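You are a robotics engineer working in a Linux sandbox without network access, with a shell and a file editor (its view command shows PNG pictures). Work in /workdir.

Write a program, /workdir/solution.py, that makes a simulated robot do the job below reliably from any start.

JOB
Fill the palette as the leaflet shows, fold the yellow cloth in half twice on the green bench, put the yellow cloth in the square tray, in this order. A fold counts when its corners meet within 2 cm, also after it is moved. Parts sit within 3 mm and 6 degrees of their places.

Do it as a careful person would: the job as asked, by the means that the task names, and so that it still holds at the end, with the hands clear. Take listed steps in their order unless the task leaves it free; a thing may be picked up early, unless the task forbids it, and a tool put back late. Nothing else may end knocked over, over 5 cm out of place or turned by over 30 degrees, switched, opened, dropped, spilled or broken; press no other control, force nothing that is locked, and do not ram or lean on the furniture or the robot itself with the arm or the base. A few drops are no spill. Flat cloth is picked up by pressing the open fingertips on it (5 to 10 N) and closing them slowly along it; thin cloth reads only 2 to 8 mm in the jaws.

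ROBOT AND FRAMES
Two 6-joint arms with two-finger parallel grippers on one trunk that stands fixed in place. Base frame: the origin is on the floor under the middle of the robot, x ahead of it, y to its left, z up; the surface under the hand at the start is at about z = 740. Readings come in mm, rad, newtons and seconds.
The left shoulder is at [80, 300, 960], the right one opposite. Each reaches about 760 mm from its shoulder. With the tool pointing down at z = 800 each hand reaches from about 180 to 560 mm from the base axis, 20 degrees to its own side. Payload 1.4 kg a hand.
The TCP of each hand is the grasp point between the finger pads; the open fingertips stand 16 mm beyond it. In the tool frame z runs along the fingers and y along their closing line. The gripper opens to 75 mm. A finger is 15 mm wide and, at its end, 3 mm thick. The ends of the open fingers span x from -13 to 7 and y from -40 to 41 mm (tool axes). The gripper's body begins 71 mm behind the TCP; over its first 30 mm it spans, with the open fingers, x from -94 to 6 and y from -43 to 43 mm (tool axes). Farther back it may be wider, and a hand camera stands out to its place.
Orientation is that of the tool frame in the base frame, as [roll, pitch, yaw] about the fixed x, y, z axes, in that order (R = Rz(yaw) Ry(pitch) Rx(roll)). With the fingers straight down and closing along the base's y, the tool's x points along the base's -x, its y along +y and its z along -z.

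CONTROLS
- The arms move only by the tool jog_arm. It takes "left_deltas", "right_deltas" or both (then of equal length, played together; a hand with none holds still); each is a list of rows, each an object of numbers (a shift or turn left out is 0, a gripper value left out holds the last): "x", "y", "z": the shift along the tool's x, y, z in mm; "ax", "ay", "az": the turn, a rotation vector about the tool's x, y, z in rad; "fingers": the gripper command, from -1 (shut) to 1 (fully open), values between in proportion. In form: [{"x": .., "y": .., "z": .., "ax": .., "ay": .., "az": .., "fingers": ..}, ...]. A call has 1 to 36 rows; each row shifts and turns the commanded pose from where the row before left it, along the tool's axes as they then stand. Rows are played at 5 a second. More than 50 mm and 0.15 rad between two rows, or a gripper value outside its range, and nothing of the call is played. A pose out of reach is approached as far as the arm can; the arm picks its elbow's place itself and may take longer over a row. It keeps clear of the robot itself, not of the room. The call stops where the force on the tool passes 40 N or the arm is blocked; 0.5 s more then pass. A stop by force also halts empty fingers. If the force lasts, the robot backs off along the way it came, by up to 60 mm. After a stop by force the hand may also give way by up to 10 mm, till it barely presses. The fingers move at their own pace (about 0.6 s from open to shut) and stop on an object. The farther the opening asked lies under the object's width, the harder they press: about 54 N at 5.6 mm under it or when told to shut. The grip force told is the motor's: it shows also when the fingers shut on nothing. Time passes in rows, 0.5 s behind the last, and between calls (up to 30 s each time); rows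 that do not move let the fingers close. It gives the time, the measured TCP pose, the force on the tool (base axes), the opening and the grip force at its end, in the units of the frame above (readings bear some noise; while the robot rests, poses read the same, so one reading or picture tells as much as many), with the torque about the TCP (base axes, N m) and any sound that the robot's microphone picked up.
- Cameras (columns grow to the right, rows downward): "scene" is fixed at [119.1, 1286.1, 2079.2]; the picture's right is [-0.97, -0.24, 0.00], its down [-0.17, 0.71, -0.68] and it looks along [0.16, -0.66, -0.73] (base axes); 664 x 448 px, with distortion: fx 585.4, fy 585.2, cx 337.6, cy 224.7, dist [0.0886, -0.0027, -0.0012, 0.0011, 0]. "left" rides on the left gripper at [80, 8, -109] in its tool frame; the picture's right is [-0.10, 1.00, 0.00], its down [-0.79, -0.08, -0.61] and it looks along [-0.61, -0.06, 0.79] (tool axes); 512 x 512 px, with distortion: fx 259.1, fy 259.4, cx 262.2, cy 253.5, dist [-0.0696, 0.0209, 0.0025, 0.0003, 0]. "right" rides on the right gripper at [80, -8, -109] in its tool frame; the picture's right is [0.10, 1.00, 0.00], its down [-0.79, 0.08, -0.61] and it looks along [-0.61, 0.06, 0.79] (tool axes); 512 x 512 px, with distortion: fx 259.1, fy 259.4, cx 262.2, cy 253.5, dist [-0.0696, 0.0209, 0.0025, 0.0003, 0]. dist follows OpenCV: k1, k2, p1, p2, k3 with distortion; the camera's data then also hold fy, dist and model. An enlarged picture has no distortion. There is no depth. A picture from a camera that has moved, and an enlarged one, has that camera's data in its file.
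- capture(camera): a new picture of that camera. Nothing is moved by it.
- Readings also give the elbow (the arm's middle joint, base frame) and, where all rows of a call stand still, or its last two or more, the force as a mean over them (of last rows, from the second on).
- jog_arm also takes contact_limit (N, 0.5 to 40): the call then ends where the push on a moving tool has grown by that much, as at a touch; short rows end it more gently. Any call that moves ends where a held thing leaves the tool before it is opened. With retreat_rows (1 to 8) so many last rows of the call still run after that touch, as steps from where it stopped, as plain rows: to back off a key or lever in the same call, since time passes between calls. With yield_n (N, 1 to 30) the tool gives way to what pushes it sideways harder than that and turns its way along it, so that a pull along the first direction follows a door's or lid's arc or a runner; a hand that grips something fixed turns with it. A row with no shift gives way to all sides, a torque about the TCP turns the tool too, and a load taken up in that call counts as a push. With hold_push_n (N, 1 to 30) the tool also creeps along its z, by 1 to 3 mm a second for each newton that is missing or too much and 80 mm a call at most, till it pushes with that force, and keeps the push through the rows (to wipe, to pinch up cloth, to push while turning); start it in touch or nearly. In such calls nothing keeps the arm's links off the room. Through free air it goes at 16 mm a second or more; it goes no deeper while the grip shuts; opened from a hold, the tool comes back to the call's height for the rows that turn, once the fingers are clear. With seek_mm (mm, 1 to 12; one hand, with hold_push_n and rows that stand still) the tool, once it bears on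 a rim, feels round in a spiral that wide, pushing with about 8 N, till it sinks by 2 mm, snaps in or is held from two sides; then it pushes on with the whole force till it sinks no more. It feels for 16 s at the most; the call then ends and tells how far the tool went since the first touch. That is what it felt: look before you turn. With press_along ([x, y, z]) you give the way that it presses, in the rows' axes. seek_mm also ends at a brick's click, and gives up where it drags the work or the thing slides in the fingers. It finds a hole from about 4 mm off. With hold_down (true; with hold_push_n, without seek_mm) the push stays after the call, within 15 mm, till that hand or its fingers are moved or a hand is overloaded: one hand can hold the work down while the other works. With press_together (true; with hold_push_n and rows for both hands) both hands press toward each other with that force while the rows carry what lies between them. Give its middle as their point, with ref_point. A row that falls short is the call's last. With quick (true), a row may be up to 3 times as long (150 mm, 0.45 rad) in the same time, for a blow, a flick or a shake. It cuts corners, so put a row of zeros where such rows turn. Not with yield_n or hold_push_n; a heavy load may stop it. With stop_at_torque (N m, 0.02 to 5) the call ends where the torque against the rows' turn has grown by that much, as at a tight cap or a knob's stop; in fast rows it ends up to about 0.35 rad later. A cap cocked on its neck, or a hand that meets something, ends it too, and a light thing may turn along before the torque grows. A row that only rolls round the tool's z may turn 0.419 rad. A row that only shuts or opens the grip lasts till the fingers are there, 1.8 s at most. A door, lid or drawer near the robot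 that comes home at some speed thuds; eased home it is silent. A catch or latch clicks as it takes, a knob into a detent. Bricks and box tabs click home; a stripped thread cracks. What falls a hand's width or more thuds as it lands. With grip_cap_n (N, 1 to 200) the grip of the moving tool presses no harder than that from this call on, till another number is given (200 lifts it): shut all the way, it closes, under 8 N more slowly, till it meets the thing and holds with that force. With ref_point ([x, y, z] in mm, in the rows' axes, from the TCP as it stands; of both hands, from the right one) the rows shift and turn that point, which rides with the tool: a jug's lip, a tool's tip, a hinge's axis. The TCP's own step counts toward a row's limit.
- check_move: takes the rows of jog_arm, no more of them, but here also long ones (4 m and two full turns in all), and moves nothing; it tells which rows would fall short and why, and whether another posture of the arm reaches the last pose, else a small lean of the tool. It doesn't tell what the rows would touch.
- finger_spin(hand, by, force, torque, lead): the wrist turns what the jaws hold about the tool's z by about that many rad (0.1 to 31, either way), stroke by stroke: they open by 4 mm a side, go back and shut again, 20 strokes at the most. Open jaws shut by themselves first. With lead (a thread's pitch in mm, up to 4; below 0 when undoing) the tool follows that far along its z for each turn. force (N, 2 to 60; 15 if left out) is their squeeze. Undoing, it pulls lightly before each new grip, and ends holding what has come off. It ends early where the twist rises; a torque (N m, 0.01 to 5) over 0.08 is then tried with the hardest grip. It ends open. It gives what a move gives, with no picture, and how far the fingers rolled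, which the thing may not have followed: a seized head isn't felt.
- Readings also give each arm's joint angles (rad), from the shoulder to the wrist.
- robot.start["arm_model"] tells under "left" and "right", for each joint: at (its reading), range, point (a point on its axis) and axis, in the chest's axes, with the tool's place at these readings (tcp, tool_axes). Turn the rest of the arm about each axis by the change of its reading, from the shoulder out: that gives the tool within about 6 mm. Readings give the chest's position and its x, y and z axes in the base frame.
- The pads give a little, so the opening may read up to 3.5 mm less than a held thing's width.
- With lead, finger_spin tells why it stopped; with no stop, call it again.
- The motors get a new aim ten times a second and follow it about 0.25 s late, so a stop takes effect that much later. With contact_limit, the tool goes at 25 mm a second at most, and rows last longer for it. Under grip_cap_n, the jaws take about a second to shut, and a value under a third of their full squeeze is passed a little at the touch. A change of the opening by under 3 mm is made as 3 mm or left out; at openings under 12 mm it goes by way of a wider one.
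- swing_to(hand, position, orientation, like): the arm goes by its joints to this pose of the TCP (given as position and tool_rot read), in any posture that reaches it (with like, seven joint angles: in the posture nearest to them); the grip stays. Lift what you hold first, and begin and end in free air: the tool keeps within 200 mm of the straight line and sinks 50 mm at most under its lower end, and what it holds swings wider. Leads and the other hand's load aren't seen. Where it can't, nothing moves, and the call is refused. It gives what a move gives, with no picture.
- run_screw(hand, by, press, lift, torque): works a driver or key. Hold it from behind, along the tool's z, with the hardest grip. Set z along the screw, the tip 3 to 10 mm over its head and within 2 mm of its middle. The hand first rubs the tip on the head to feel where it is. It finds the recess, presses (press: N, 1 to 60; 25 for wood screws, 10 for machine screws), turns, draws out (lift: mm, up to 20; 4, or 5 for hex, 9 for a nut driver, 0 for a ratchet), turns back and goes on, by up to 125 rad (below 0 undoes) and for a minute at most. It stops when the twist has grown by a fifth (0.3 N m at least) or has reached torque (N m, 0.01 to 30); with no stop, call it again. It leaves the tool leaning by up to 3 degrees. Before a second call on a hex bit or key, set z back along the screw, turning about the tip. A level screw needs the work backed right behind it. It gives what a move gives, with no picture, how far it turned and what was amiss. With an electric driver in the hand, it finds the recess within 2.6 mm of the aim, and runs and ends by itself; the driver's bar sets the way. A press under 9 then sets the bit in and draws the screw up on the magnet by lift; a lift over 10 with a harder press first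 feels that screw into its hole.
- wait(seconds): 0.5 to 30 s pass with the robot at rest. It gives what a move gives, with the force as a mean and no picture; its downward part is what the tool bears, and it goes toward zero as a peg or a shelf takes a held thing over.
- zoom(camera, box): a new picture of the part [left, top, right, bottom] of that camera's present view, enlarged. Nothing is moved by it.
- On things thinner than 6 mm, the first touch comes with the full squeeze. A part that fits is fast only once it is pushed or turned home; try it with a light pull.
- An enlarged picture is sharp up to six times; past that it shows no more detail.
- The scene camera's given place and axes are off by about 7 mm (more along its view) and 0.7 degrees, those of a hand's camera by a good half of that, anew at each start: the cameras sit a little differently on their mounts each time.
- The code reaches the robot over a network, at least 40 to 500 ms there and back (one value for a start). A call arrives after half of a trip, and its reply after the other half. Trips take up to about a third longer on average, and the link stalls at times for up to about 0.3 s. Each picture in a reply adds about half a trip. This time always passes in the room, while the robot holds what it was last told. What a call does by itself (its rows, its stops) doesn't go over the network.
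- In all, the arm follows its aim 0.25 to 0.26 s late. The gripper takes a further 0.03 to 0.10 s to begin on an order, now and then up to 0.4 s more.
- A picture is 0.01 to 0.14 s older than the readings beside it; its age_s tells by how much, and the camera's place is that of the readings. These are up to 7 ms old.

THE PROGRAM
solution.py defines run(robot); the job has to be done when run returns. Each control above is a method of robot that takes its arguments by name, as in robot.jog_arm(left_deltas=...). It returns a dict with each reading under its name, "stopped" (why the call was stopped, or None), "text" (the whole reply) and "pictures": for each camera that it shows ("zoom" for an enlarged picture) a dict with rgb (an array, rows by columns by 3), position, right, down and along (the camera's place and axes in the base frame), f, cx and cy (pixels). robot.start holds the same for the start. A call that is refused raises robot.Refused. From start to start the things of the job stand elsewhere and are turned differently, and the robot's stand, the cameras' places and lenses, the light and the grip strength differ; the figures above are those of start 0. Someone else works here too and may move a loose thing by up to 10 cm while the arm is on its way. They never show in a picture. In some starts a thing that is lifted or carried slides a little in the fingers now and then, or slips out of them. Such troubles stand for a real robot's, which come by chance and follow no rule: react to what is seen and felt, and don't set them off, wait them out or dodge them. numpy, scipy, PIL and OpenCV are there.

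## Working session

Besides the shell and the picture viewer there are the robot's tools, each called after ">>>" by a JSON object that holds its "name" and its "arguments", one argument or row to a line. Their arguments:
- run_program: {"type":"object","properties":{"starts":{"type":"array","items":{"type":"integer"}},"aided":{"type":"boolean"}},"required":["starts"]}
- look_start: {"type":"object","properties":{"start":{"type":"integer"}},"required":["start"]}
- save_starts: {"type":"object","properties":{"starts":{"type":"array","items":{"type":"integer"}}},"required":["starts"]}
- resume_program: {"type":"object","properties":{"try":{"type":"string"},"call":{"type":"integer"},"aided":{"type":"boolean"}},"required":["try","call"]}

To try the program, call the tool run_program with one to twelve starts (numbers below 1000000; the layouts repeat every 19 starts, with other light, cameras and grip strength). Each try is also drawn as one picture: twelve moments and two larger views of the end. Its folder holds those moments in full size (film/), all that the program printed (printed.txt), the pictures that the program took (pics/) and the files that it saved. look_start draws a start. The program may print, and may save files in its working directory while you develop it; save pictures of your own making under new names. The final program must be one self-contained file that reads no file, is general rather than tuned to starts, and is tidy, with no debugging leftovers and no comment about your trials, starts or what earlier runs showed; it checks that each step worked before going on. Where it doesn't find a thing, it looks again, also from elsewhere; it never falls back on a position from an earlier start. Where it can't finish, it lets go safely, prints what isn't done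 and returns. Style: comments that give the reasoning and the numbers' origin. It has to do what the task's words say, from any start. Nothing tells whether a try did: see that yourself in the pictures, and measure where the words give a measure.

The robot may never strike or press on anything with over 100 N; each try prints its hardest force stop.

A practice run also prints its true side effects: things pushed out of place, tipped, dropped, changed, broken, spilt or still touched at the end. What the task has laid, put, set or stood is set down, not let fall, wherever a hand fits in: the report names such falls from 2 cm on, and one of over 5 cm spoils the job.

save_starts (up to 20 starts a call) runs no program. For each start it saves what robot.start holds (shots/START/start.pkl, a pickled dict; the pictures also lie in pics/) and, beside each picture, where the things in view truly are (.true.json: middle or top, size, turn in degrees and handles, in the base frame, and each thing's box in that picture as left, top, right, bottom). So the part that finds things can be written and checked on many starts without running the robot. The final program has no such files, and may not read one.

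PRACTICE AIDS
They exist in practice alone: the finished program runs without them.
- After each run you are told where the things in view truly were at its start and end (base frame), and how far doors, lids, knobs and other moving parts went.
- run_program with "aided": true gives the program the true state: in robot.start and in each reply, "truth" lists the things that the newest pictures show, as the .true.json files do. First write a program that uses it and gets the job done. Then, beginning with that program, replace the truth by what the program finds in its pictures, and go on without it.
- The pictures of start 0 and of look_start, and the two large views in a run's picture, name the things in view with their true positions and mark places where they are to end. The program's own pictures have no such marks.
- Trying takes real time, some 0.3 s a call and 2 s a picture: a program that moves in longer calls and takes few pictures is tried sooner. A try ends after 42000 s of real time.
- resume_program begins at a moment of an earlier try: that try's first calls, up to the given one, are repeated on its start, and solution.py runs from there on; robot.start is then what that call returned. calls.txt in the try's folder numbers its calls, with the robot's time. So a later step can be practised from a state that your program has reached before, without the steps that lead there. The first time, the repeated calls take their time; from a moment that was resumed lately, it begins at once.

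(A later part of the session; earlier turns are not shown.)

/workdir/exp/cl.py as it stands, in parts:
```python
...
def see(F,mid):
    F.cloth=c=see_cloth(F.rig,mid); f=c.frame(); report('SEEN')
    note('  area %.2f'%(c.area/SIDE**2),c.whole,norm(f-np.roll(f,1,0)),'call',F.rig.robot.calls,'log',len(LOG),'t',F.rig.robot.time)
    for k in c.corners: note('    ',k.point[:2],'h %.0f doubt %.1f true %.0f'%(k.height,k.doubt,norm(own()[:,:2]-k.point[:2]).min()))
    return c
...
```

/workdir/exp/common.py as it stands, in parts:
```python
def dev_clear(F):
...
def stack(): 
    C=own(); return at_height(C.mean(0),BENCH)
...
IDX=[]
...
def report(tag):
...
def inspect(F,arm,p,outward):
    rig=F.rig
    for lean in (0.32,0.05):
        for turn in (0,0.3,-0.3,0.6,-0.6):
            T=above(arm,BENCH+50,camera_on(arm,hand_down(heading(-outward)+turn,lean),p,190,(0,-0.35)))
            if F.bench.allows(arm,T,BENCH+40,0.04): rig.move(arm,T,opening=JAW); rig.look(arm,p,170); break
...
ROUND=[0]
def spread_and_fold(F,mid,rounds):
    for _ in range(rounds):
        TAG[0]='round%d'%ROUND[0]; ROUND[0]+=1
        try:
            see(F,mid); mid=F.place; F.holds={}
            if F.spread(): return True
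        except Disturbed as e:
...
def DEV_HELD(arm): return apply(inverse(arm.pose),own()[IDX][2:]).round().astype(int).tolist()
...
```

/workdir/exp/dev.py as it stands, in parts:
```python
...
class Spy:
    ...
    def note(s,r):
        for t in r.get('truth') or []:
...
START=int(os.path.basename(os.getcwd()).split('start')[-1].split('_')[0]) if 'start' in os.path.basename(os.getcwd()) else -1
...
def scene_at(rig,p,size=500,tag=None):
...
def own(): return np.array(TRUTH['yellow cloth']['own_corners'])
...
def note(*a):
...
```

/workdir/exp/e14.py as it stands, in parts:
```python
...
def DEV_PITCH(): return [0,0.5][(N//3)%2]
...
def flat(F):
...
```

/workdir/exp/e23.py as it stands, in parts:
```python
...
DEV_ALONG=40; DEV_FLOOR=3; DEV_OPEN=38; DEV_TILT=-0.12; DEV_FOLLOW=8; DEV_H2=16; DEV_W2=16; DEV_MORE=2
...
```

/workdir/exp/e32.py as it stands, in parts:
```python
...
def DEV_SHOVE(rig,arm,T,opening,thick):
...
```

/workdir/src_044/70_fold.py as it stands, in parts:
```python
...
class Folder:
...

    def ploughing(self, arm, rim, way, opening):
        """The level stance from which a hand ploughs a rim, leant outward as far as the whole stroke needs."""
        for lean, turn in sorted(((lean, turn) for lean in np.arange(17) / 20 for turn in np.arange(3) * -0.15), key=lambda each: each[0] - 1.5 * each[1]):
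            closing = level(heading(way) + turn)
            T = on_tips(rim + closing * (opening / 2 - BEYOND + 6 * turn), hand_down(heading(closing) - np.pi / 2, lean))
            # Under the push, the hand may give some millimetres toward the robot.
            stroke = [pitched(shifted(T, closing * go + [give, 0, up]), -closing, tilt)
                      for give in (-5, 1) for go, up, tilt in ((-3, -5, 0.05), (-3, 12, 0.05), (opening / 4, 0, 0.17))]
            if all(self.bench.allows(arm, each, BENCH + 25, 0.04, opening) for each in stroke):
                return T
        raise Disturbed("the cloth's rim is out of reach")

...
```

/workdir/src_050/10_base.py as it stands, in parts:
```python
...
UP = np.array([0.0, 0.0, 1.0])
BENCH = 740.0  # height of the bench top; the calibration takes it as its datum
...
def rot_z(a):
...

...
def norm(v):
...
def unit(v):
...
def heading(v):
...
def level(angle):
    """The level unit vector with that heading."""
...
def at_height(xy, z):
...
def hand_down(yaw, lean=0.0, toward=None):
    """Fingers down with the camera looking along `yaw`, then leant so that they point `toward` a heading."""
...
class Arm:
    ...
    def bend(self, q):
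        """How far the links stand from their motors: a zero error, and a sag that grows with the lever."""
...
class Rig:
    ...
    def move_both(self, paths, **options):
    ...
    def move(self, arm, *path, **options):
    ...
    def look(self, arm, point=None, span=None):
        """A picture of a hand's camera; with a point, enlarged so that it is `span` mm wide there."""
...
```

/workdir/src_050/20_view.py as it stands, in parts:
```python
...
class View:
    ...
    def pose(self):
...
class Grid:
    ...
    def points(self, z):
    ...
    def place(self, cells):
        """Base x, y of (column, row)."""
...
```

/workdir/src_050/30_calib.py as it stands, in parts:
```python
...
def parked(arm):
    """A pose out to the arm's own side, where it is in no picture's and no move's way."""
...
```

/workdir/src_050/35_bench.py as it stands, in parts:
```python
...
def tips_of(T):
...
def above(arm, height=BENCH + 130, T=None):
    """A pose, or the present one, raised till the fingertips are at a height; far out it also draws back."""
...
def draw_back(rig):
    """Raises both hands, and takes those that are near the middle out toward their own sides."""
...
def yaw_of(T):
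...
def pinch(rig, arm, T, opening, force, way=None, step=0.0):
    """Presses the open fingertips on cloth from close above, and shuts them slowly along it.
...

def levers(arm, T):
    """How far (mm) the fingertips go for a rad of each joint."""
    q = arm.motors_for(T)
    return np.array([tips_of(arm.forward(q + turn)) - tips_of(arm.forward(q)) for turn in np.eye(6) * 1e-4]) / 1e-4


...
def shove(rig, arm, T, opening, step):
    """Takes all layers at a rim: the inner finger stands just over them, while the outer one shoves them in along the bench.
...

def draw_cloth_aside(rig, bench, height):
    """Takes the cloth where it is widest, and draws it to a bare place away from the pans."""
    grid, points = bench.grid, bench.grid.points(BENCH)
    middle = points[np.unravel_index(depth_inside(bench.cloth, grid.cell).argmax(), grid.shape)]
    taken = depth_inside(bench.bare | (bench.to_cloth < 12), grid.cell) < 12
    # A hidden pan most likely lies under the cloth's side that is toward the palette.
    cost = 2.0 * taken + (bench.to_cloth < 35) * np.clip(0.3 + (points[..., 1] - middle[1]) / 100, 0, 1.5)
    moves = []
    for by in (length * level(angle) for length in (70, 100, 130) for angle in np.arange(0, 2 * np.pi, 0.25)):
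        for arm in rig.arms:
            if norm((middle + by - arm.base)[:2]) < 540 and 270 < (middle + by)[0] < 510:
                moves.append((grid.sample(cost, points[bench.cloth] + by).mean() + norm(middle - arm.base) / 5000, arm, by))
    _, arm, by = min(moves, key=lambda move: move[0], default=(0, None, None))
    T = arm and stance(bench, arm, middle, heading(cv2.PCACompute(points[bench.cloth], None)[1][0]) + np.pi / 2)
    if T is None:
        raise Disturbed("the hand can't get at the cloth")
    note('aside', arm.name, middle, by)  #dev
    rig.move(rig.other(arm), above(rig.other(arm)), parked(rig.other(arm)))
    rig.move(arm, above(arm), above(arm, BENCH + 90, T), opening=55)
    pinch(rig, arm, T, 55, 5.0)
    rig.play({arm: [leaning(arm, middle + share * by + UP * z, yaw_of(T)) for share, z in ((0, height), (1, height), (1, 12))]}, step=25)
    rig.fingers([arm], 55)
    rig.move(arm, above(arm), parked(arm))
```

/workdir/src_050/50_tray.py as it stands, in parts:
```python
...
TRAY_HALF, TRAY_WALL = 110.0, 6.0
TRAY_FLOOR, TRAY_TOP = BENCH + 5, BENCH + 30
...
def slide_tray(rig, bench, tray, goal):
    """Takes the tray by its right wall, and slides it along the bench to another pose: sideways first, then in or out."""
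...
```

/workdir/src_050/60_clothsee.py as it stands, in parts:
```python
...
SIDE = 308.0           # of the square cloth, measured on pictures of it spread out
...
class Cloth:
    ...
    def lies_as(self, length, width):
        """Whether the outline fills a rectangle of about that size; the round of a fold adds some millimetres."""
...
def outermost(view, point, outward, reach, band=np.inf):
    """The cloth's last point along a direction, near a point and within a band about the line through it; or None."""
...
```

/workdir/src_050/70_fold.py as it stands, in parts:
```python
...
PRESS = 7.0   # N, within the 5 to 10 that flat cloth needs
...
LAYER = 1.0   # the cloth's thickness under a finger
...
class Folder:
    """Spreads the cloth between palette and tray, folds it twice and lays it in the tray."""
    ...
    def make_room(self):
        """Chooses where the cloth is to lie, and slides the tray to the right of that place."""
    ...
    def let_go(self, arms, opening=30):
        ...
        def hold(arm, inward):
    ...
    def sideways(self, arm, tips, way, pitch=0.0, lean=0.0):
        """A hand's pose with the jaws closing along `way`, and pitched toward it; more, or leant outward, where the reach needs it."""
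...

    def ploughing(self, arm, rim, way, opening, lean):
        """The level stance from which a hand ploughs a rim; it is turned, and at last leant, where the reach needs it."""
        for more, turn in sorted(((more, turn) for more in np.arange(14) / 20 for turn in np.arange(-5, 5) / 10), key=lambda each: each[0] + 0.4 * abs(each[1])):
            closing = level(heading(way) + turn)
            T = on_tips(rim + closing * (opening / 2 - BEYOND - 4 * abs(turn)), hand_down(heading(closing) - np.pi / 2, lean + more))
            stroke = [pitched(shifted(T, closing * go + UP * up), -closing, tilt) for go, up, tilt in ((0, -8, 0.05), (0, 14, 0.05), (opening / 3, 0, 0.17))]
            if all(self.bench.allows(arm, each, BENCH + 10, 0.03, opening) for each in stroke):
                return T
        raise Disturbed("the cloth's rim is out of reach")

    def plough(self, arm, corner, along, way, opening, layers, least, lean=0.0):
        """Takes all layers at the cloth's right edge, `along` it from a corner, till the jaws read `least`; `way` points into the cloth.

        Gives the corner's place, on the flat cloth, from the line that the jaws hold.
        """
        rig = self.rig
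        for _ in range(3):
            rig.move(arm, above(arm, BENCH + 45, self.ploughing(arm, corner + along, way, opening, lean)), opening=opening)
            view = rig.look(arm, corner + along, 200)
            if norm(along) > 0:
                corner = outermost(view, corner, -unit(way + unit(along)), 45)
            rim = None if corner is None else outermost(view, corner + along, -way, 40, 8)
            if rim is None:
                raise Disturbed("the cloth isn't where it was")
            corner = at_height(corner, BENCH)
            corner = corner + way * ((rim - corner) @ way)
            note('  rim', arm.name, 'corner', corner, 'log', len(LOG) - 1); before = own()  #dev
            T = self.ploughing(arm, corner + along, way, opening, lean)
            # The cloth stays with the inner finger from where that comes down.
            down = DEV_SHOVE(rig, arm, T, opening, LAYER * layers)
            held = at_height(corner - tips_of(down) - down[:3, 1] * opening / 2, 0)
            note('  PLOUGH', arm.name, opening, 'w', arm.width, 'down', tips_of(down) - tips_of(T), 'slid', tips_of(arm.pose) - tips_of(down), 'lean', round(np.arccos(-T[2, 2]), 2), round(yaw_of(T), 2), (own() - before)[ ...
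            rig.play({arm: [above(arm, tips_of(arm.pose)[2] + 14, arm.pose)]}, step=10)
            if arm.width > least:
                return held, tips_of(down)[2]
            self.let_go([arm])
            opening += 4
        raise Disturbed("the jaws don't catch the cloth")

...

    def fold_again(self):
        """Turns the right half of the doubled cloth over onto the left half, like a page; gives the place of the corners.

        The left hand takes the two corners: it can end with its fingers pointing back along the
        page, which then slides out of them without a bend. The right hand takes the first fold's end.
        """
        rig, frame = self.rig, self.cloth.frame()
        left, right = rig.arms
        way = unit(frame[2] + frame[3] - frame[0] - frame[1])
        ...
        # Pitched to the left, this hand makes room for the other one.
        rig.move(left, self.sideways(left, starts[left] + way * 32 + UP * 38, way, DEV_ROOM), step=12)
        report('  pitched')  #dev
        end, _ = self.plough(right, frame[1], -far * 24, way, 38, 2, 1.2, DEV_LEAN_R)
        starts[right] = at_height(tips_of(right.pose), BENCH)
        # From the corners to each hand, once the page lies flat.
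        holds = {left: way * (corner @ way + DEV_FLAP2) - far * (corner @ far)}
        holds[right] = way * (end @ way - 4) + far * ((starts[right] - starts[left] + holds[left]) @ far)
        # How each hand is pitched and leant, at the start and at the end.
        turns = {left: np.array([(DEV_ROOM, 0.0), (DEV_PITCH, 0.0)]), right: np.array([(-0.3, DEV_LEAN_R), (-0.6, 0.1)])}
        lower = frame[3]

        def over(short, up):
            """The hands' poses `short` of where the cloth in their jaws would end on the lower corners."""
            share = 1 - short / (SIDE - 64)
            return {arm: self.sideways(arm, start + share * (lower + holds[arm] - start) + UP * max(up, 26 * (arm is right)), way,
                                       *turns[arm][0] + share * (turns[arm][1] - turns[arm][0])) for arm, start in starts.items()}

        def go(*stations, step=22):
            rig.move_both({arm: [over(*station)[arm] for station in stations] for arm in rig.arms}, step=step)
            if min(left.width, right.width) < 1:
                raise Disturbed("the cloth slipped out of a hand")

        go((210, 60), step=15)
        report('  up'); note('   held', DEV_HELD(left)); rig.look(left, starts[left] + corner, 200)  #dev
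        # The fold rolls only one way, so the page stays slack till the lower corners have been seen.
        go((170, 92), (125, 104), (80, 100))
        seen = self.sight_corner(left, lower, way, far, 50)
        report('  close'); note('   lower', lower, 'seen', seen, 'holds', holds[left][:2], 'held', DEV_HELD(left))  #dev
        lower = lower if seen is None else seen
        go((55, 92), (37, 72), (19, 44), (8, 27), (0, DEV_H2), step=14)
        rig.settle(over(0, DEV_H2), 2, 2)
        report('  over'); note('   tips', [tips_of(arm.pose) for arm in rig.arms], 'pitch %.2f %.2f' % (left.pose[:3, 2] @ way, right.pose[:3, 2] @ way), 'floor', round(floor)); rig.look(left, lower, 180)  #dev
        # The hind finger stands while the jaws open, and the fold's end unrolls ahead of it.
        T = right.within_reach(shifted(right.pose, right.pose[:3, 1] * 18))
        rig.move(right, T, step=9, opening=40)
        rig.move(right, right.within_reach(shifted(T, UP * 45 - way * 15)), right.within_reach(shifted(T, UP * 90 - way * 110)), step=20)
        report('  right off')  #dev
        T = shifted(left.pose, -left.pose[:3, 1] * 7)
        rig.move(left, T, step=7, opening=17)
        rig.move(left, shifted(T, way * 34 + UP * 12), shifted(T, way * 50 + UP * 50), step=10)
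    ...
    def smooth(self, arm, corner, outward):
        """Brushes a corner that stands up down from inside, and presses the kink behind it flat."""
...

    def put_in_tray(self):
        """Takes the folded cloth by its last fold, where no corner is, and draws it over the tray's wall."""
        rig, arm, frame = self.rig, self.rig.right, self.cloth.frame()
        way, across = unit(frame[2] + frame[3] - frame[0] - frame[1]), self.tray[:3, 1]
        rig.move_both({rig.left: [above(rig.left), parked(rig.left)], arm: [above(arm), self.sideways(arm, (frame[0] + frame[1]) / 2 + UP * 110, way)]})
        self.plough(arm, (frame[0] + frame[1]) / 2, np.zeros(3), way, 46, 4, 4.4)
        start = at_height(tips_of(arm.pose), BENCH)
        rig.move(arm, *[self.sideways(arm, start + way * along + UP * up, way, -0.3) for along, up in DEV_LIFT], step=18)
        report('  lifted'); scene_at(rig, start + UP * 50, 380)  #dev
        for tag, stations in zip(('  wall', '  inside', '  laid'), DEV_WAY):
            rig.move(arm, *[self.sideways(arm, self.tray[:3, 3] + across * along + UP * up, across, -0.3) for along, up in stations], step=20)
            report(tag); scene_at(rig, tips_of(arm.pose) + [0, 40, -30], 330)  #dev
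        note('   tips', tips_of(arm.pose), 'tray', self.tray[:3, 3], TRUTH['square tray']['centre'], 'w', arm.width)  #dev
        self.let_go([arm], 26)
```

```bash
cd /workdir && python3 - <<'E'
p='src/70_fold.py'; s=open(p).read()
a=s.index("    def fold_again(self):"); b=s.index("        # How each hand is pitched and leant")
s=s[:a]+'''    def take_right_edge(self, layers, bites, sites, least):
        """The left hand takes the near end of the folded cloth's right edge, and the right hand its far end.

        Gives the direction into the cloth, where the hands stand, and where the ends lay from the lines that they hold.
        """
        rig, frame = self.rig, self.cloth.frame()
        left, right = rig.arms
        way = unit(frame[2] + frame[3] - frame[0] - frame[1])
        far = np.cross(way, UP)
        rig.move_both({left: [above(left), self.sideways(left, frame[0] + way * 150 + far * 30 + UP * 110, way, 0.2)],
                       right: [above(right), self.sideways(right, frame[1] - way * 10 + UP * 110, way)]}, opening=40)
        ends = {right: self.plough(right, frame[1], -far * sites[1], way, bites[1], layers, least)}
        starts = {right: at_height(tips_of(right.pose), BENCH)}
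        report('  right on')  #dev
        # Pitched away from the cloth, this hand straightens the edge again, and makes room for the other one.
        rig.move(right, self.sideways(right, starts[right] + UP * DEV_LOW, way, -DEV_ROOM, DEV_LEAN_R), step=12)
        report('  pitched')  #dev
        ends[left] = self.plough(left, frame[0], far * sites[0], way, bites[0], layers, least)
        starts[left] = at_height(tips_of(left.pose), BENCH)
        return way, starts, ends

    def fold_again(self):
        """Turns the right half of the doubled cloth over onto the left half, like a page; gives the place of the corners.

        The left hand takes the two corners: it can end with its fingers pointing back along the
        page, which then slides out of them without a bend. The right hand takes the first fold's end.
        """
        rig, lower = self.rig, self.cloth.frame()[3]
        left, right = rig.arms
        way, starts, ends = self.take_right_edge(2, (DEV_BITE, 38), (DEV_ALONG, 24), 1.3)
        far = np.cross(way, UP)
        # From the corners to each hand, once the page lies flat.
        holds = {left: way * (ends[left] @ way + DEV_FLAP2) - far * (ends[left] @ far - 4)}
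        holds[right] = way * (ends[right] @ way - DEV_SHORT_R) + far * ((starts[right] - starts[left] + holds[left]) @ far)
'''+s[b:]
s=s.replace("""        turns = {left: np.array([(DEV_ROOM, 0.0), (DEV_PITCH, 0.0)]), right: np.array([(-0.3, DEV_LEAN_R), (-0.6, 0.1)])}
        lower = frame[3]
""","""        turns = {left: np.array([(0.1, 0.0), (DEV_PITCH, 0.0)]), right: np.array([(-DEV_ROOM, DEV_LEAN_R), (-0.6, 0.1)])}
""")
s=s.replace("""        go((210, 60), step=15)
        report('  up'); note('   held', DEV_HELD(left)); rig.look(left, starts[left] + corner, 200)  #dev""","""        go((235, 30), (210, 60), step=15)
        report('  up'); note('   held', DEV_HELD(left)); rig.look(left, starts[left] + ends[left], 200)  #dev""")
s=s.replace("go((170, 92), (125, 104), (80, 100))","go((170, 88), (130, 96), (95, 88))")
s=s.replace("go((55, 92), (37, 72), (19, 44), (8, 27), (0, DEV_H2), step=14)","go(*[(short, short + DEV_RISE) for short in (70, 50, 30)], (14, 14 + DEV_RISE / 2 + 6), (0, DEV_H2), step=14)")
s=s.replace(", 'floor', round(floor)); rig.look(left, lower, 180)","); rig.look(left, lower, 180)")
s=s.replace("return held, tips_of(down)[2]","return held")
s=s.replace("def plough(self, arm, corner, along, way, opening, layers, least, lean=0.0):","def plough(self, arm, corner, along, way, opening, layers, least):")
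s=s.replace("self.ploughing(arm, corner + along, way, opening, lean)","self.ploughing(arm, corner + along, way, opening)")
s=s.replace("def ploughing(self, arm, rim, way, opening, lean):","def ploughing(self, arm, rim, way, opening):").replace("hand_down(heading(closing) - np.pi / 2, lean + more))","hand_down(heading(closing) - np.pi / 2, more))")
s=s.replace("""            if norm(along) > 0:
                corner = outermost(view, corner, -unit(way + unit(along)), 45)
""","""            corner = outermost(view, corner, -unit(way + unit(along)), 55)
""")
s=s.replace("down = DEV_SHOVE(rig, arm, T, opening, LAYER * layers)","down = pinch(rig, arm, T, opening, PRESS + 2, level(yaw_of(T) + np.pi / 2), LAYER * layers)")
a=s.index("    def put_in_tray(self):")
s=s[:a]+'''    def put_in_tray(self):
        """Brings the tray up to the folded cloth, and draws the cloth over the wall by its last fold, where no corner is.

        Both ends of the fold are held: a loose end rolls along the bench, and takes the top layer with it.
        """
        rig, frame = self.rig, self.cloth.frame()
        left, right = rig.arms
        way = unit(frame[2] + frame[3] - frame[0] - frame[1])
        goal = pose(at_height((frame[0] + frame[1]) / 2 - way * (TRAY_HALF + 25), TRAY_FLOOR), rot_z(heading(way) - np.pi / 2))
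        goal[0, 3] = max(goal[0, 3], self.bench.near + TRAY_HALF - 15)
        rig.move(left, above(left), parked(left))
        slide_tray(rig, self.bench, self.tray, goal)
        self.tray = goal
        way, starts, _ = self.take_right_edge(4, (DEV_BITE4, DEV_BITE4), (DEV_SITE4, 26), 4.4)
        inside = goal[:3, 3] - way * 56 - (starts[left] + starts[right]) / 2

        def go(*stations):
            rig.move_both({arm: [self.sideways(arm, start + share * at_height(inside, 0) + UP * up, way, *turn) for share, up in stations]
                           for (arm, start), turn in zip(starts.items(), ((-DEV_ROOM, DEV_LEAN_R), (0.0, 0.0)))}, step=18)

        for tag, stations in zip(('  lifted', '  wall', '  inside', '  laid'), DEV_WAY):
            go(*stations)
            report(tag); scene_at(rig, tips_of(right.pose) + [-40, 50, -30], 330)  #dev
        note('   tips', [tips_of(arm.pose) for arm in rig.arms], 'pitch %.2f %.2f' % (left.pose[:3, 2] @ way, right.pose[:3, 2] @ way), 'tray', self.tray[:3, 3], TRUTH['square tray']['centre'], 'w', left.width, right.width)  #dev
        self.let_go(rig.arms, 26)
        draw_back(rig)
'''
open(p,'w').write(s)
p='src/35_bench.py'; s=open(p).read()
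a=s.index("def levers("); b=s.index("def draw_cloth_aside")
open('exp/shove.txt','w').write(s[a:b]); s=s[:a]+s[b:]
open(p,'w').write(s)
E
grep -n "STIFFNESS" src/*.py; cat > exp/e33.py <<'E'
ORDER=[19,6,9,7,2,10,4,21,25,14,26,28]; N=ORDER.index(START) if START in ORDER else int(os.environ.get('N',0))
DEV_BITE=36; DEV_ALONG=[32,38][N%2]; DEV_FLAP2=2; DEV_H2=14; DEV_PITCH=0.8; DEV_ROOM=float(os.environ.get('ROOM',0.7)); DEV_LEAN_R=float(os.environ.get('LR',-0.1)); DEV_PAT=4
DEV_LOW=16; DEV_SHORT_R=8; DEV_RISE=[8,16][N//2%2]; DEV_BITE4=44; DEV_SITE4=30
DEV_WAY=[[(0.03,36),(0.12,52)],[(0.5,55)],[(0.85,48)],[(0.94,38),(1,20)]]
def main(rig,pal):
    LIMIT[:]=[rig.robot.time+800,3,time.time()-T0+1800]; F=Folder(rig,pal); L,R=rig.arms; I=lambda D:np.round(D).astype(int).tolist(); now=lambda:('call',rig.robot.calls,round(time.time()-T0))
    TAG[0]='room'; F.make_room(); mid=F.bench.grid.points(BENCH)[F.bench.cloth].mean(0); dev_clear(F)
    if not spread_and_fold(F,mid,5): print('not flat'); return
    TAG[0]='check1'; rig.move_both({a:[above(a,BENCH+80)] for a in rig.arms})
    for a,(i,j) in zip(rig.arms,((0,1),(3,2))):
        inspect(F,a,F.corners[a],level(np.pi-a.side*np.pi/4)); C=own()[IDX]
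        if norm(C[i]-C[j])>14:
            F.smooth(a,F.corners[a],level(np.pi-a.side*np.pi/4)); report('PAT1'); inspect(F,a,F.corners[a],level(np.pi-a.side*np.pi/4))
    mid=at_height([F.hem+80,F.place[1]],BENCH); c=see(F,mid); D=report('FOLD1'); print('rounds',ROUND[0],'fold1',I(D[:2]),*now())
    if D[1]>45: return
    TAG[0]='fold2'; low=F.fold_again(); TAG[0]='stack'; inspect(F,L,low,level(0.75*np.pi)); D=report('FOLD2'); print('fold2',I(D[-1]),*now())
    if D[-1]>60: return
    F.smooth(L,low,level(0.75*np.pi)); D=report('PAT2'); inspect(F,L,low,level(0.75*np.pi)); c=see(F,low+[75,-75,0]); print('pat',I(D[-1]),c.lies_as(SIDE/2,SIDE/2),*now())
    TAG[0]='tray'; F.put_in_tray(); print('tray',I(report('TRAY')[-1]),*now())
    TAG[0]='intray'; rig.move(R,parked(R)); inspect(F,L,stack(),level(0.75*np.pi)); rig.move(L,above(L),parked(L))
    slide_tray(rig,F.bench,F.tray,F.tray_home); print('home',I(report('HOME')[-1]))
E
./mk.sh exp/common.py exp/e33.py; time SHOW=8 python3 exp/t5.py 044:6:35 044:4:-35 044:14:65 044:9:60:0.1 044:10:30:-0.1 2>&1 | cut -c1-220
```

```text
src/10_base.py:107:STIFFNESS = np.array([80, 80, 80, 10, 10, 10.0])  # N m/rad, from the torque that is read for a joint's lag
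names ok
  PLOUGH right 38 w 4 down [-0.  0. -2.] slid [ 0.8 21.   0.7] lean 0.
  PLOUGH left 36 w 4 down [-0. -0. -2.] slid [-2.2 19.3  1.1] lean 0.0
   room ok 14 {'gap': (99, 1), 'wrist': (591, 1), 'x': (314, 1)}
6 [439.  49. 740.] [ 337. -138.  745.] [ 371. -290.  745.] 193 -399 [451. 832. 862. 862. 862. 862.]
      27 3 [(array([320., -93., 792.]), array([ -8., -46., -60.])), (array([417., -86., 756.]), array([100.,  32., -96.]))]
      30 0 [(array([ 321., -108.,  767.]), array([-88., -36., -68.])), (array([417., -86., 756.]), array([ 20.,  24., -92.]))]
      31 0 [(array([ 321., -108.,  744.]), array([ -8., -44., -96.])), (array([417., -86., 756.]), array([100.,   8., -96.]))]
      32 1 [(array([ 321., -108.,  738.]), array([-68., -44., -92.])), (array([417., -86., 756.]), array([ 40.,   8., -92.]))]
      32 1 [(array([ 321., -108.,  738.]), array([-68., -44., -92.])), (array([417., -86., 756.]), array([ 40.,   8., -92.]))]
      32 1 [(array([ 321., -108.,  738.]), array([-68., -44., -92.])), (array([417., -86., 756.]), array([ 40.,   8., -92.]))]
      32 1 [(array([ 321., -108.,  738.]), array([-68., -44., -92.])), (array([417., -86., 756.]), array([ 40.,   8., -92.]))]
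      32 1 [(array([ 321., -108.,  738.]), array([-68., -44., -92.])), (array([417., -86., 756.]), array([ 40.,   8., -92.]))]
      32 1 [(array([ 321., -108.,  738.]), array([-68., -44., -92.])), (array([417., -86., 756.]), array([ 40.,   8., -92.]))]
      33 1 [(array([ 321., -108.,  738.]), array([-68., -44., -92.])), (array([417., -86., 756.]), array([ 40.,   8., -92.]))]
      33 1 [(array([ 321., -108.,  738.]), array([-68., -44., -92.])), (array([417., -86., 756.]), array([ 40.,   8., -92.]))]
      33 1 [(array([ 321., -106.,  738.]), array([ -20.,  -40., -100.])), (array([417., -86., 756.]), array([ 88.,  12., -92.]))]
      33 0 [(array([ 320., -104.,  738.]), array([-88., -44., -92.])), (array([417., -86., 756.]), array([ 20.,  12., -92.]))]
      33 1 [(array([ 320., -102.,  738.]), array([-56., -44., -96.])), (array([417., -86., 756.]), array([ 52.,  12., -92.]))]
      33 1 [(array([ 320., -100.,  738.]), array([ -36.,  -44., -100.])), (array([417., -86., 756.]), array([ 72.,  12., -92.]))]
      33 1 [(array([320., -98., 738.]), array([ -40.,  -44., -100.])), (array([417., -86., 756.]), array([ 68.,  12., -92.]))]
      33 0 [(array([319., -96., 738.]), array([ -52.,  -44., -100.])), (array([417., -86., 756.]), array([ 56.,  12., -92.]))]
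      33 0 [(array([319., -93., 739.]), array([ -36.,  -48., -100.])), (array([417., -86., 756.]), array([ 72.,   4., -92.]))]
      33 1 [(array([319., -91., 739.]), array([ -52.,  -48., -100.])), (array([417., -86., 756.]), array([ 56.,   8., -92.]))]
      33 0 [(array([319., -89., 739.]), array([ -36.,  -52., -100.])), (array([417., -86., 756.]), array([ 72.,   4., -92.]))]
      34 0 [(array([319., -89., 746.]), array([ -96.,  -48., -128.])), (array([417., -86., 756.]), array([  16.,   32., -124.]))]
      35 0 [(array([319., -88., 756.]), array([-96., -44., -88.])), (array([417., -84., 758.]), array([ 12.,  24., -92.]))]
      35 1 [(array([319., -86., 759.]), array([-20., -44., -96.])), (array([417., -83., 761.]), array([ 88.,  28., -92.]))]
      35 0 [(array([319., -84., 761.]), array([  -8.,  -48., -100.])), (array([417., -82., 763.]), array([100.,  32., -96.]))]
      35 2 [(array([319., -83., 764.]), array([-96., -36., -72.])), (array([417., -80., 765.]), array([  8.,  32., -72.]))]
      35 2 [(array([319., -81., 767.]), array([-96., -36., -68.])), (array([417., -79., 768.]), array([  8.,  32., -68.]))]
      35 2 [(array([319., -80., 770.]), array([-96., -32., -72.])), (array([417., -77., 770.]), array([  8.,  40., -68.]))]
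      35 2 [(array([319., -71., 780.]), array([-96., -36., -68.])), (array([417., -69., 780.]), array([  8.,  36., -68.]))]
      35 2 [(array([319., -63., 790.]), array([-96., -36., -76.])), (array([417., -61., 790.]), array([  8.,  44., -72.]))]
      38 2 [(array([319., -40., 809.]), array([-96., -44., -72.])), (array([418., -40., 809.]), array([  8.,  44., -72.]))]
      38 2 [(array([320., -27., 819.]), array([-96., -44., -68.])), (array([418., -27., 819.]), array([  8.,  44., -68.]))]
      38 3 [(array([320., -13., 828.]), array([-96., -44., -68.])), (array([418., -14., 828.]), array([  4.,  44., -68.]))]
   fold2 ok 59 {'gap': (0, 30), 'wrist': (149, 33), 'x': (214, 33)}
   smooth ok 9 {'gap': (53, 52), 'wrist': (260, 52), 'x': (265, 53)}
   tray Disturbed("the jaws don't catch the cloth") [('put_in_tray', 2334), ('take_right_edge', 2248), ('plough', 2224)]
   intray ok 8 {'gap': (32, 104), 'wrist': (204, 103), 'x': (247, 104)}
   home Disturbed("the jaws didn't close on the tray") [('slide_tray', 1587)]
   room ok 13 {'wrist': (302, 1), 'x': (296, 1), 'gap': (99, 1)}
4 [439. -29. 740.] [ 307. -306.  745.] [ 371. -368.  745.] 163 -504 [790. 784. 817. 862. 664. 634.]
      27 7 [(array([ 318., -156.,  796.]), array([-56., -38., -40.])), (array([ 416., -156.,  756.]), array([ 84.,  32., -92.]))]
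      30 1 [(array([ 319., -180.,  768.]), array([-88., -44., -88.])), (array([ 416., -156.,  756.]), array([  88.,   28., -136.]))]
      31 1 [(array([ 319., -180.,  746.]), array([ -96.,  -32., -104.])), (array([ 416., -156.,  756.]), array([  84.,   32., -128.]))]
      31 0 [(array([ 319., -180.,  742.]), array([-76., -42., -60.])), (array([ 416., -156.,  756.]), array([ 84.,  -8., -92.]))]
      32 0 [(array([ 319., -180.,  738.]), array([-64., -50., -68.])), (array([ 416., -156.,  756.]), array([100., -12., -92.]))]
      32 0 [(array([ 319., -180.,  738.]), array([-64., -50., -68.])), (array([ 416., -156.,  756.]), array([100., -12., -92.]))]
      32 0 [(array([ 319., -180.,  738.]), array([-64., -50., -68.])), (array([ 416., -156.,  756.]), array([100., -12., -92.]))]
      32 0 [(array([ 319., -180.,  738.]), array([-64., -50., -68.])), (array([ 416., -156.,  756.]), array([100., -12., -92.]))]
      32 0 [(array([ 319., -180.,  738.]), array([-64., -50., -68.])), (array([ 416., -156.,  756.]), array([100., -12., -92.]))]
      32 0 [(array([ 319., -180.,  738.]), array([-64., -50., -68.])), (array([ 416., -156.,  756.]), array([100., -12., -92.]))]
      33 0 [(array([ 319., -180.,  738.]), array([-64., -50., -68.])), (array([ 416., -156.,  756.]), array([100., -12., -92.]))]
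      33 0 [(array([ 319., -180.,  738.]), array([-64., -50., -68.])), (array([ 416., -156.,  756.]), array([100., -12., -92.]))]
      33 1 [(array([ 320., -178.,  738.]), array([-68., -44., -72.])), (array([ 416., -156.,  756.]), array([ 96.,  -4., -92.]))]
      33 1 [(array([ 320., -176.,  738.]), array([ -72.,  -32., -100.])), (array([ 416., -156.,  756.]), array([ 100.,   24., -104.]))]
      33 1 [(array([ 321., -174.,  738.]), array([ -72.,  -32., -100.])), (array([ 416., -156.,  756.]), array([ 100.,   24., -104.]))]
      33 1 [(array([ 322., -172.,  738.]), array([-68., -44., -76.])), (array([ 416., -156.,  756.]), array([ 96.,   0., -92.]))]
      33 1 [(array([ 322., -170.,  738.]), array([ -88.,  -24., -100.])), (array([ 416., -156.,  756.]), array([  84.,   32., -108.]))]
      33 1 [(array([ 323., -167.,  739.]), array([-68., -44., -84.])), (array([ 416., -156.,  756.]), array([100.,   4., -96.]))]
      33 1 [(array([ 324., -165.,  739.]), array([ -96.,  -52., -116.])), (array([ 416., -156.,  756.]), array([  96.,   12., -136.]))]
      33 0 [(array([ 325., -163.,  739.]), array([ -72.,  -20., -100.])), (array([ 416., -156.,  756.]), array([ 96.,  32., -96.]))]
      33 0 [(array([ 325., -161.,  739.]), array([-76., -44., -76.])), (array([ 416., -156.,  756.]), array([ 88.,   0., -92.]))]
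      34 1 [(array([ 325., -161.,  746.]), array([ -84.,  -52., -108.])), (array([ 416., -156.,  756.]), array([ 100.,   16., -128.]))]
      35 1 [(array([ 325., -159.,  756.]), array([ -76.,  -40., -100.])), (array([ 416., -154.,  759.]), array([  84.,   32., -116.]))]
      35 1 [(array([ 325., -157.,  760.]), array([ -44.,  -48., -100.])), (array([ 416., -153.,  762.]), array([ 100.,   32., -104.]))]
      35 1 [(array([ 325., -155.,  763.]), array([-88., -44., -68.])), (array([ 416., -151.,  764.]), array([ 36.,  20., -92.]))]
      35 2 [(array([ 325., -153.,  766.]), array([-88., -44., -80.])), (array([ 416., -149.,  767.]), array([ 24.,  32., -92.]))]  PLOUGH right 38 w 4 down [ 0.1  0.  -2. ] slid [ 0.3 20.9  0.8] lean
  PLOUGH left 36 w 4 down [ 0.  0. -2.] slid [ 5.9 18.6  1.2] lean 0.4
  PLOUGH right 38 w 4 down [ 0.  0. -2.] slid [-1.  20.6  1.3] lean 0.
  PLOUGH left 36 w 4 down [ 0. -0. -2.] slid [-0.1 19.5  1. ] lean 0.0

      35 1 [(array([ 325., -152.,  770.]), array([-96., -32., -68.])), (array([ 416., -147.,  770.]), array([  4.,  36., -68.]))]
      35 1 [(array([ 325., -145.,  778.]), array([-96., -32., -76.])), (array([ 417., -141.,  777.]), array([  4.,  44., -72.]))]
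      35 1 [(array([ 325., -139.,  785.]), array([-96., -44., -84.])), (array([ 417., -135.,  785.]), array([  4.,  44., -84.]))]
      35 1 [(array([ 325., -132.,  793.]), array([ -92.,  -52., -100.])), (array([ 417., -129.,  792.]), array([   8.,   52., -100.]))]
      38 1 [(array([ 326., -112.,  809.]), array([-96., -40., -68.])), (array([ 417., -111.,  809.]), array([ -0.,  40., -68.]))]
      38 2 [(array([326., -98., 819.]), array([-88., -44., -68.])), (array([417., -98., 819.]), array([  8.,  44., -68.]))]
      38 3 [(array([326., -84., 828.]), array([-96., -44., -68.])), (array([417., -85., 828.]), array([  0.,  44., -68.]))]
      38 7 [(array([326., -70., 831.]), array([-96., -44., -68.])), (array([418., -72., 831.]), array([ -4.,  44., -68.]))]
   fold2 ok 58 {'gap': (0, 31), 'wrist': (168, 35), 'x': (165, 33)}
   smooth ok 9 {'wrist': (244, 52), 'x': (265, 53), 'gap': (53, 52)}
   tray Disturbed("the jaws don't catch the cloth") [('put_in_tray', 2334), ('take_right_edge', 2248), ('plough', 2224)]
   intray ok 7 {'gap': (24, 104), 'wrist': (184, 103), 'x': (248, 107)}
   home Disturbed("the jaws didn't close on the tray") [('slide_tray', 1587)]
   room ok 12 {'wrist': (373, 1), 'x': (345, 4), 'gap': (99, 1)}
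14 [439.  65. 740.] [ 352. -210.  745.] [ 371. -274.  745.] 193 -351 [451. 451. 862. 862. 862. 862.]
      27 2 [(array([321., -61., 793.]), array([-96., -36., -72.])), (array([415., -56., 756.]), array([   8.,   52., -104.]))]
      30 0 [(array([322., -78., 767.]), array([-48., -40., -68.])), (array([415., -56., 756.]), array([ 56.,  12., -92.]))]
      31 0 [(array([322., -78., 744.]), array([ -96.,   -8., -108.])), (array([415., -56., 756.]), array([  8.,  44., -92.]))]
      32 0 [(array([322., -78., 738.]), array([ -84.,  -28., -100.])), (array([415., -56., 756.]), array([ 20.,  20., -92.]))]
      32 0 [(array([322., -78., 738.]), array([ -84.,  -28., -100.])), (array([415., -56., 756.]), array([ 20.,  20., -92.]))]
      32 0 [(array([322., -78., 738.]), array([ -84.,  -28., -100.])), (array([415., -56., 756.]), array([ 20.,  20., -92.]))]
      32 0 [(array([322., -78., 738.]), array([ -84.,  -28., -100.])), (array([415., -56., 756.]), array([ 20.,  20., -92.]))]
      32 0 [(array([322., -78., 738.]), array([ -84.,  -28., -100.])), (array([415., -56., 756.]), array([ 20.,  20., -92.]))]
      32 0 [(array([322., -78., 738.]), array([ -84.,  -28., -100.])), (array([415., -56., 756.]), array([ 20.,  20., -92.]))]
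      33 0 [(array([322., -78., 738.]), array([ -84.,  -28., -100.])), (array([415., -56., 756.]), array([ 20.,  20., -92.]))]
      33 0 [(array([322., -78., 738.]), array([ -84.,  -28., -100.])), (array([415., -56., 756.]), array([ 20.,  20., -92.]))]
      33 1 [(array([322., -76., 738.]), array([-96., -44., -88.])), (array([415., -56., 756.]), array([  8.,   0., -92.]))]
      33 0 [(array([322., -74., 738.]), array([ -32.,  -40., -100.])), (array([415., -56., 756.]), array([ 72.,  12., -92.]))]
      33 0 [(array([322., -72., 738.]), array([ -40.,  -40., -100.])), (array([415., -56., 756.]), array([ 64.,  12., -92.]))]
      33 1 [(array([322., -70., 738.]), array([ -52.,  -40., -100.])), (array([415., -56., 756.]), array([ 52.,  12., -92.]))]
      33 0 [(array([322., -67., 738.]), array([ -56.,  -40., -100.])), (array([415., -56., 756.]), array([ 48.,  12., -92.]))]
      33 0 [(array([322., -65., 738.]), array([-96.,  -4., -72.])), (array([415., -56., 756.]), array([  4.,  26., -52.]))]
      33 0 [(array([322., -63., 738.]), array([ -72.,  -40., -100.])), (array([415., -56., 756.]), array([ 32.,   8., -92.]))]
      33 0 [(array([322., -61., 739.]), array([  -8.,  -52., -148.])), (array([415., -56., 756.]), array([ 100.,   24., -132.]))]
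      33 0 [(array([322., -59., 739.]), array([ -72.,  -44., -100.])), (array([415., -56., 756.]), array([ 32.,   8., -92.]))]
      34 0 [(array([322., -59., 746.]), array([ -40.,  -40., -100.])), (array([415., -56., 756.]), array([ 64.,  16., -92.]))]
      35 0 [(array([322., -56., 757.]), array([ -96.,  -40., -104.])), (array([415., -54., 760.]), array([   8.,   32., -104.]))]
      35 0 [(array([322., -54., 761.]), array([ -84.,  -52., -104.])), (array([415., -52., 763.]), array([  20.,   32., -108.]))]
      35 1 [(array([322., -52., 766.]), array([-96., -32., -68.])), (array([415., -50., 767.]), array([  4.,  32., -68.]))]
      35 1 [(array([322., -49., 770.]), array([ -96.,  -52., -104.])), (array([415., -48., 770.]), array([   8.,   52., -104.]))]
      35 1 [(array([322., -41., 780.]), array([-96., -36., -76.])), (array([415., -40., 780.]), array([  4.,  44., -72.]))]
      35 1 [(array([322., -32., 790.]), array([-96., -44., -80.])), (array([416., -32., 790.]), array([  4.,  44., -80.]))]
      38 2 [(array([323., -10., 809.]), array([-96., -44., -72.])), (array([416., -11., 809.]), array([  4.,  44., -72.]))]
      38 1 [(array([323.,   4., 819.]), array([-96., -44., -68.])), (array([416.,   2., 819.]), array([  0.,  44., -68.]))]
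      38 4 [(array([323.,  17., 828.]), array([-96., -44., -68.])), (array([416.,  15., 828.]), array([ -0.,  44., -68.]))]
   fold2 ok 58 {'gap': (0, 30), 'wrist': (131, 33), 'x': (223, 33)}
   smooth ok 9 {'wrist': (242, 52), 'x': (265, 53), 'gap': (52, 52)}
   tray Disturbed("the jaws don't catch the cloth") [('put_in_tray', 2334), ('take_right_edge', 2248), ('plough', 2224)]
   intray ok 8 {'gap': (36, 104), 'wrist': (182, 103), 'x': (253, 104)}
   home Disturbed("the jaws didn't close on the tray") [('slide_tray', 1587)]
   room ok 11 {'wrist': (353, 1), 'x': (357, 1), 'gap': (99, 1)}
9 [439.  65. 740.] [ 394. -240.  745.] [ 371. -274.  745.] 241 -402 [451. 862. 862. 862. 862. 862.]
      27 1 [(array([328., -71., 792.]), array([-68., -42., -52.])), (array([428., -54., 756.]), array([ 44.,  32., -92.]))]
      30 1 [(array([330., -86., 767.]), array([-48., -40., -68.])), (array([428., -54., 756.]), array([ 64.,  12., -92.]))]
      31 0 [(array([330., -86., 744.]), array([-96., -24., -96.])), (array([428., -54., 756.]), array([ 16.,  24., -92.]))]
      32 1 [(array([330., -86., 738.]), array([ -64.,  -32., -100.])), (array([428., -54., 756.]), array([ 48.,  16., -92.]))]
      32 1 [(array([330., -86., 738.]), array([ -64.,  -32., -100.])), (array([428., -54., 756.]), array([ 48.,  16., -92.]))]
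      32 1 [(array([330., -86., 738.]), array([ -64.,  -32., -100.])), (array([428., -54., 756.]), array([ 48.,  16., -92.]))]
      32 1 [(array([330., -86., 738.]), array([ -64.,  -32., -100.])), (array([428., -54., 756.]), array([ 48.,  16., -92.]))]
      32 1 [(array([330., -86., 738.]), array([ -64.,  -32., -100.])), (array([428., -54., 756.]), array([ 48.,  16., -92.]))]
      32 1 [(array([330., -86., 738.]), array([ -64.,  -32., -100.])), (array([428., -54., 756.]), array([ 48.,  16., -92.]))]
      33 1 [(array([330., -86., 738.]), array([ -64.,  -32., -100.])), (array([428., -54., 756.]), array([ 48.,  16., -92.]))]
      33 1 [(array([330., -86., 738.]), array([ -64.,  -32., -100.])), (array([428., -54., 756.]), array([ 48.,  16., -92.]))]
      33 0 [(array([329., -84., 738.]), array([ -96.,  -40., -136.])), (array([428., -54., 756.]), array([  20.,   32., -128.]))]
      33 1 [(array([329., -82., 738.]), array([-96., -36., -96.])), (array([428., -54., 756.]), array([ 16.,  12., -92.]))]
      33 0 [(array([329., -80., 738.]), array([-88., -44., -92.])), (array([428., -54., 756.]), array([ 24.,   4., -92.]))]
      33 1 [(array([329., -78., 738.]), array([-96., -44., -92.])), (array([428., -54., 756.]), array([ 16.,   4., -92.]))]
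      33 1 [(array([329., -76., 738.]), array([ -64.,  -40., -100.])), (array([428., -54., 756.]), array([ 48.,  12., -92.]))]
      33 0 [(array([328., -73., 738.]), array([ -96.,  -40., -140.])), (array([428., -54., 756.]), array([  20.,   32., -128.]))]
      33 0 [(array([328., -71., 738.]), array([ -76.,  -40., -100.])), (array([428., -54., 756.]), array([ 36.,   8., -92.]))]  PLOUGH right 38 w 4 down [ 0. -0. -2.] slid [-1.9 20.9  1.1] lean 0.
  PLOUGH left 36 w 4 down [-0.  0. -2.] slid [-1.7 19.4  0.9] lean 0.0
  PLOUGH right 38 w 4 down [ 0. -0. -2.] slid [ 3.  20.5  1. ] lean 0.
  PLOUGH left 36 w 4 down [-0. -0. -2.] slid [-0.1 19.7  0.8] lean 0.0

      33 1 [(array([328., -69., 739.]), array([ -96.,  -24., -108.])), (array([428., -54., 756.]), array([ 16.,  28., -92.]))]
      33 0 [(array([328., -67., 739.]), array([ -76.,  -44., -100.])), (array([428., -54., 756.]), array([ 36.,   8., -92.]))]
      34 0 [(array([328., -67., 746.]), array([ -44.,  -40., -100.])), (array([428., -54., 756.]), array([ 68.,  16., -92.]))]
      35 1 [(array([328., -66., 756.]), array([-80., -44., -88.])), (array([428., -53., 758.]), array([ 32.,  16., -92.]))]
      35 1 [(array([328., -64., 759.]), array([ -56.,  -40., -100.])), (array([428., -51., 761.]), array([ 56.,  32., -96.]))]
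      35 0 [(array([327., -62., 761.]), array([ -16.,  -48., -100.])), (array([428., -50., 763.]), array([ 96.,  32., -96.]))]
      35 3 [(array([327., -61., 764.]), array([-96., -44., -88.])), (array([428., -49., 765.]), array([ 16.,  32., -92.]))]
      35 5 [(array([327., -59., 767.]), array([-96., -32., -68.])), (array([428., -47., 768.]), array([  8.,  34., -68.]))]
      35 5 [(array([327., -58., 770.]), array([-96., -36., -68.])), (array([428., -46., 770.]), array([  8.,  36., -68.]))]
      35 5 [(array([326., -49., 780.]), array([-96., -32., -72.])), (array([427., -38., 780.]), array([  8.,  44., -68.]))]
      35 4 [(array([326., -41., 790.]), array([-96., -40., -68.])), (array([426., -30., 790.]), array([  8.,  36., -68.]))]
      38 3 [(array([324., -19., 809.]), array([-96., -44., -68.])), (array([425.,  -9., 809.]), array([  8.,  40., -68.]))]
      38 2 [(array([323.,  -5., 819.]), array([-96., -44., -68.])), (array([424.,   4., 819.]), array([  8.,  44., -68.]))]
      38 4 [(array([321.,   8., 828.]), array([-96., -44., -68.])), (array([423.,  17., 828.]), array([  8.,  44., -68.]))]
   fold2 ok 58 {'gap': (0, 31), 'wrist': (152, 33), 'x': (193, 47)}
   smooth ok 9 {'gap': (55, 52), 'wrist': (251, 52), 'x': (258, 53)}
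   tray Disturbed("the jaws don't catch the cloth") [('put_in_tray', 2334), ('take_right_edge', 2248), ('plough', 2224)]
   intray ok 9 {'gap': (31, 104), 'wrist': (195, 103), 'x': (264, 107)}
   home Disturbed("the jaws didn't close on the tray") [('slide_tray', 1587)]
   room ok 11 {'gap': (99, 1), 'wrist': (563, 1), 'x': (271, 4)}
10 [439.  49. 740.] [ 424. -273.  745.] [ 371. -290.  745.] 244 -447 [451. 862. 862. 862. 862. 676.]
      27 4 [(array([308., -91., 793.]), array([-64., -42., -48.])), (array([405., -97., 756.]), array([ 48.,  32., -92.]))]
      30 0 [(array([ 307., -108.,  767.]), array([-12., -46., -68.])), (array([405., -97., 756.]), array([100.,   8., -92.]))]
      31 1 [(array([ 307., -108.,  744.]), array([ -40.,  -52., -136.])), (array([405., -97., 756.]), array([  80.,   28., -136.]))]
      32 0 [(array([ 307., -108.,  738.]), array([-88., -44., -84.])), (array([405., -97., 756.]), array([ 24.,   0., -92.]))]
      32 0 [(array([ 307., -108.,  738.]), array([-88., -44., -84.])), (array([405., -97., 756.]), array([ 24.,   0., -92.]))]
      32 0 [(array([ 307., -108.,  738.]), array([-88., -44., -84.])), (array([405., -97., 756.]), array([ 24.,   0., -92.]))]
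      32 0 [(array([ 307., -108.,  738.]), array([-88., -44., -84.])), (array([405., -97., 756.]), array([ 24.,   0., -92.]))]
      32 0 [(array([ 307., -108.,  738.]), array([-88., -44., -84.])), (array([405., -97., 756.]), array([ 24.,   0., -92.]))]
      32 0 [(array([ 307., -108.,  738.]), array([-88., -44., -84.])), (array([405., -97., 756.]), array([ 24.,   0., -92.]))]
      33 0 [(array([ 307., -108.,  738.]), array([-88., -44., -84.])), (array([405., -97., 756.]), array([ 24.,   0., -92.]))]
      33 0 [(array([ 307., -108.,  738.]), array([-88., -44., -84.])), (array([405., -97., 756.]), array([ 24.,   0., -92.]))]
      33 1 [(array([ 307., -106.,  738.]), array([ -36.,  -52., -144.])), (array([405., -97., 756.]), array([  84.,   28., -136.]))]
      33 0 [(array([ 307., -104.,  738.]), array([ -68.,  -52., -140.])), (array([405., -97., 756.]), array([  52.,   28., -136.]))]
      33 0 [(array([ 307., -102.,  738.]), array([ -72.,  -52., -140.])), (array([405., -97., 756.]), array([  48.,   28., -136.]))]
      33 0 [(array([ 307., -100.,  738.]), array([ -80.,  -52., -140.])), (array([405., -97., 756.]), array([  40.,   28., -136.]))]
      33 1 [(array([307., -98., 738.]), array([ -56.,  -52., -144.])), (array([405., -97., 756.]), array([  64.,   28., -136.]))]
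      33 0 [(array([307., -95., 738.]), array([ -88.,  -52., -140.])), (array([405., -97., 756.]), array([  32.,   24., -136.]))]
      33 1 [(array([307., -93., 738.]), array([ -88.,  -52., -140.])), (array([405., -97., 756.]), array([  32.,   20., -136.]))]
      33 1 [(array([307., -91., 738.]), array([ -16.,  -52., -116.])), (array([405., -97., 756.]), array([ 100.,    8., -104.]))]
      33 1 [(array([307., -89., 739.]), array([ -16.,  -52., -112.])), (array([405., -97., 756.]), array([ 100.,    8., -100.]))]
      34 1 [(array([307., -89., 746.]), array([ -68.,  -52., -140.])), (array([405., -97., 756.]), array([  52.,   28., -136.]))]
      35 0 [(array([307., -87., 756.]), array([-96., -32., -92.])), (array([405., -95., 759.]), array([ 16.,  32., -92.]))]
      35 1 [(array([307., -85., 760.]), array([ -96.,  -48., -104.])), (array([405., -93., 762.]), array([  16.,   32., -108.]))]
      35 2 [(array([308., -83., 763.]), array([-88., -44., -88.])), (array([406., -91., 764.]), array([ 20.,  32., -92.]))]
      35 3 [(array([308., -81., 767.]), array([-96., -32., -68.])), (array([406., -90., 767.]), array([  8.,  34., -68.]))]
      35 2 [(array([308., -79., 770.]), array([-96., -36., -68.])), (array([406., -88., 770.]), array([  8.,  36., -68.]))]
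      35 2 [(array([309., -71., 780.]), array([-96., -36., -76.])), (array([407., -80., 780.]), array([  8.,  44., -72.]))]
      35 2 [(array([310., -63., 790.]), array([-96., -36., -72.])), (array([408., -72., 790.]), array([  8.,  44., -68.]))]
      38 1 [(array([313., -40., 809.]), array([-96., -44., -72.])), (array([411., -51., 809.]), array([  8.,  44., -72.]))]
      38 2 [(array([315., -27., 819.]), array([-96., -44., -68.])), (array([412., -38., 819.]), array([  8.,  44., -68.]))]
      38 4 [(array([316., -13., 828.]), array([-96., -44., -68.])), (array([414., -25., 828.]), array([  4.,  44., -68.]))]
   fold2 ok 58 {'gap': (0, 30), 'wrist': (147, 33), 'x': (199, 33)}
   smooth ok 9 {'gap': (51, 52), 'wrist': (266, 52), 'x': (273, 53)}
   tray Disturbed("the jaws don't catch the cloth") [('put_in_tray', 2334), ('take_right_edge', 2248), ('plough', 2224)]
   intray ok 9 {'gap': (26, 104), 'wrist': (199, 103), 'x': (224, 107)}
   home Disturbed("the jaws didn't close on the tray") [('slide_tray', 1587)]
real	0m37.061s
user	0m32.751s
sys	0m2.269s
```

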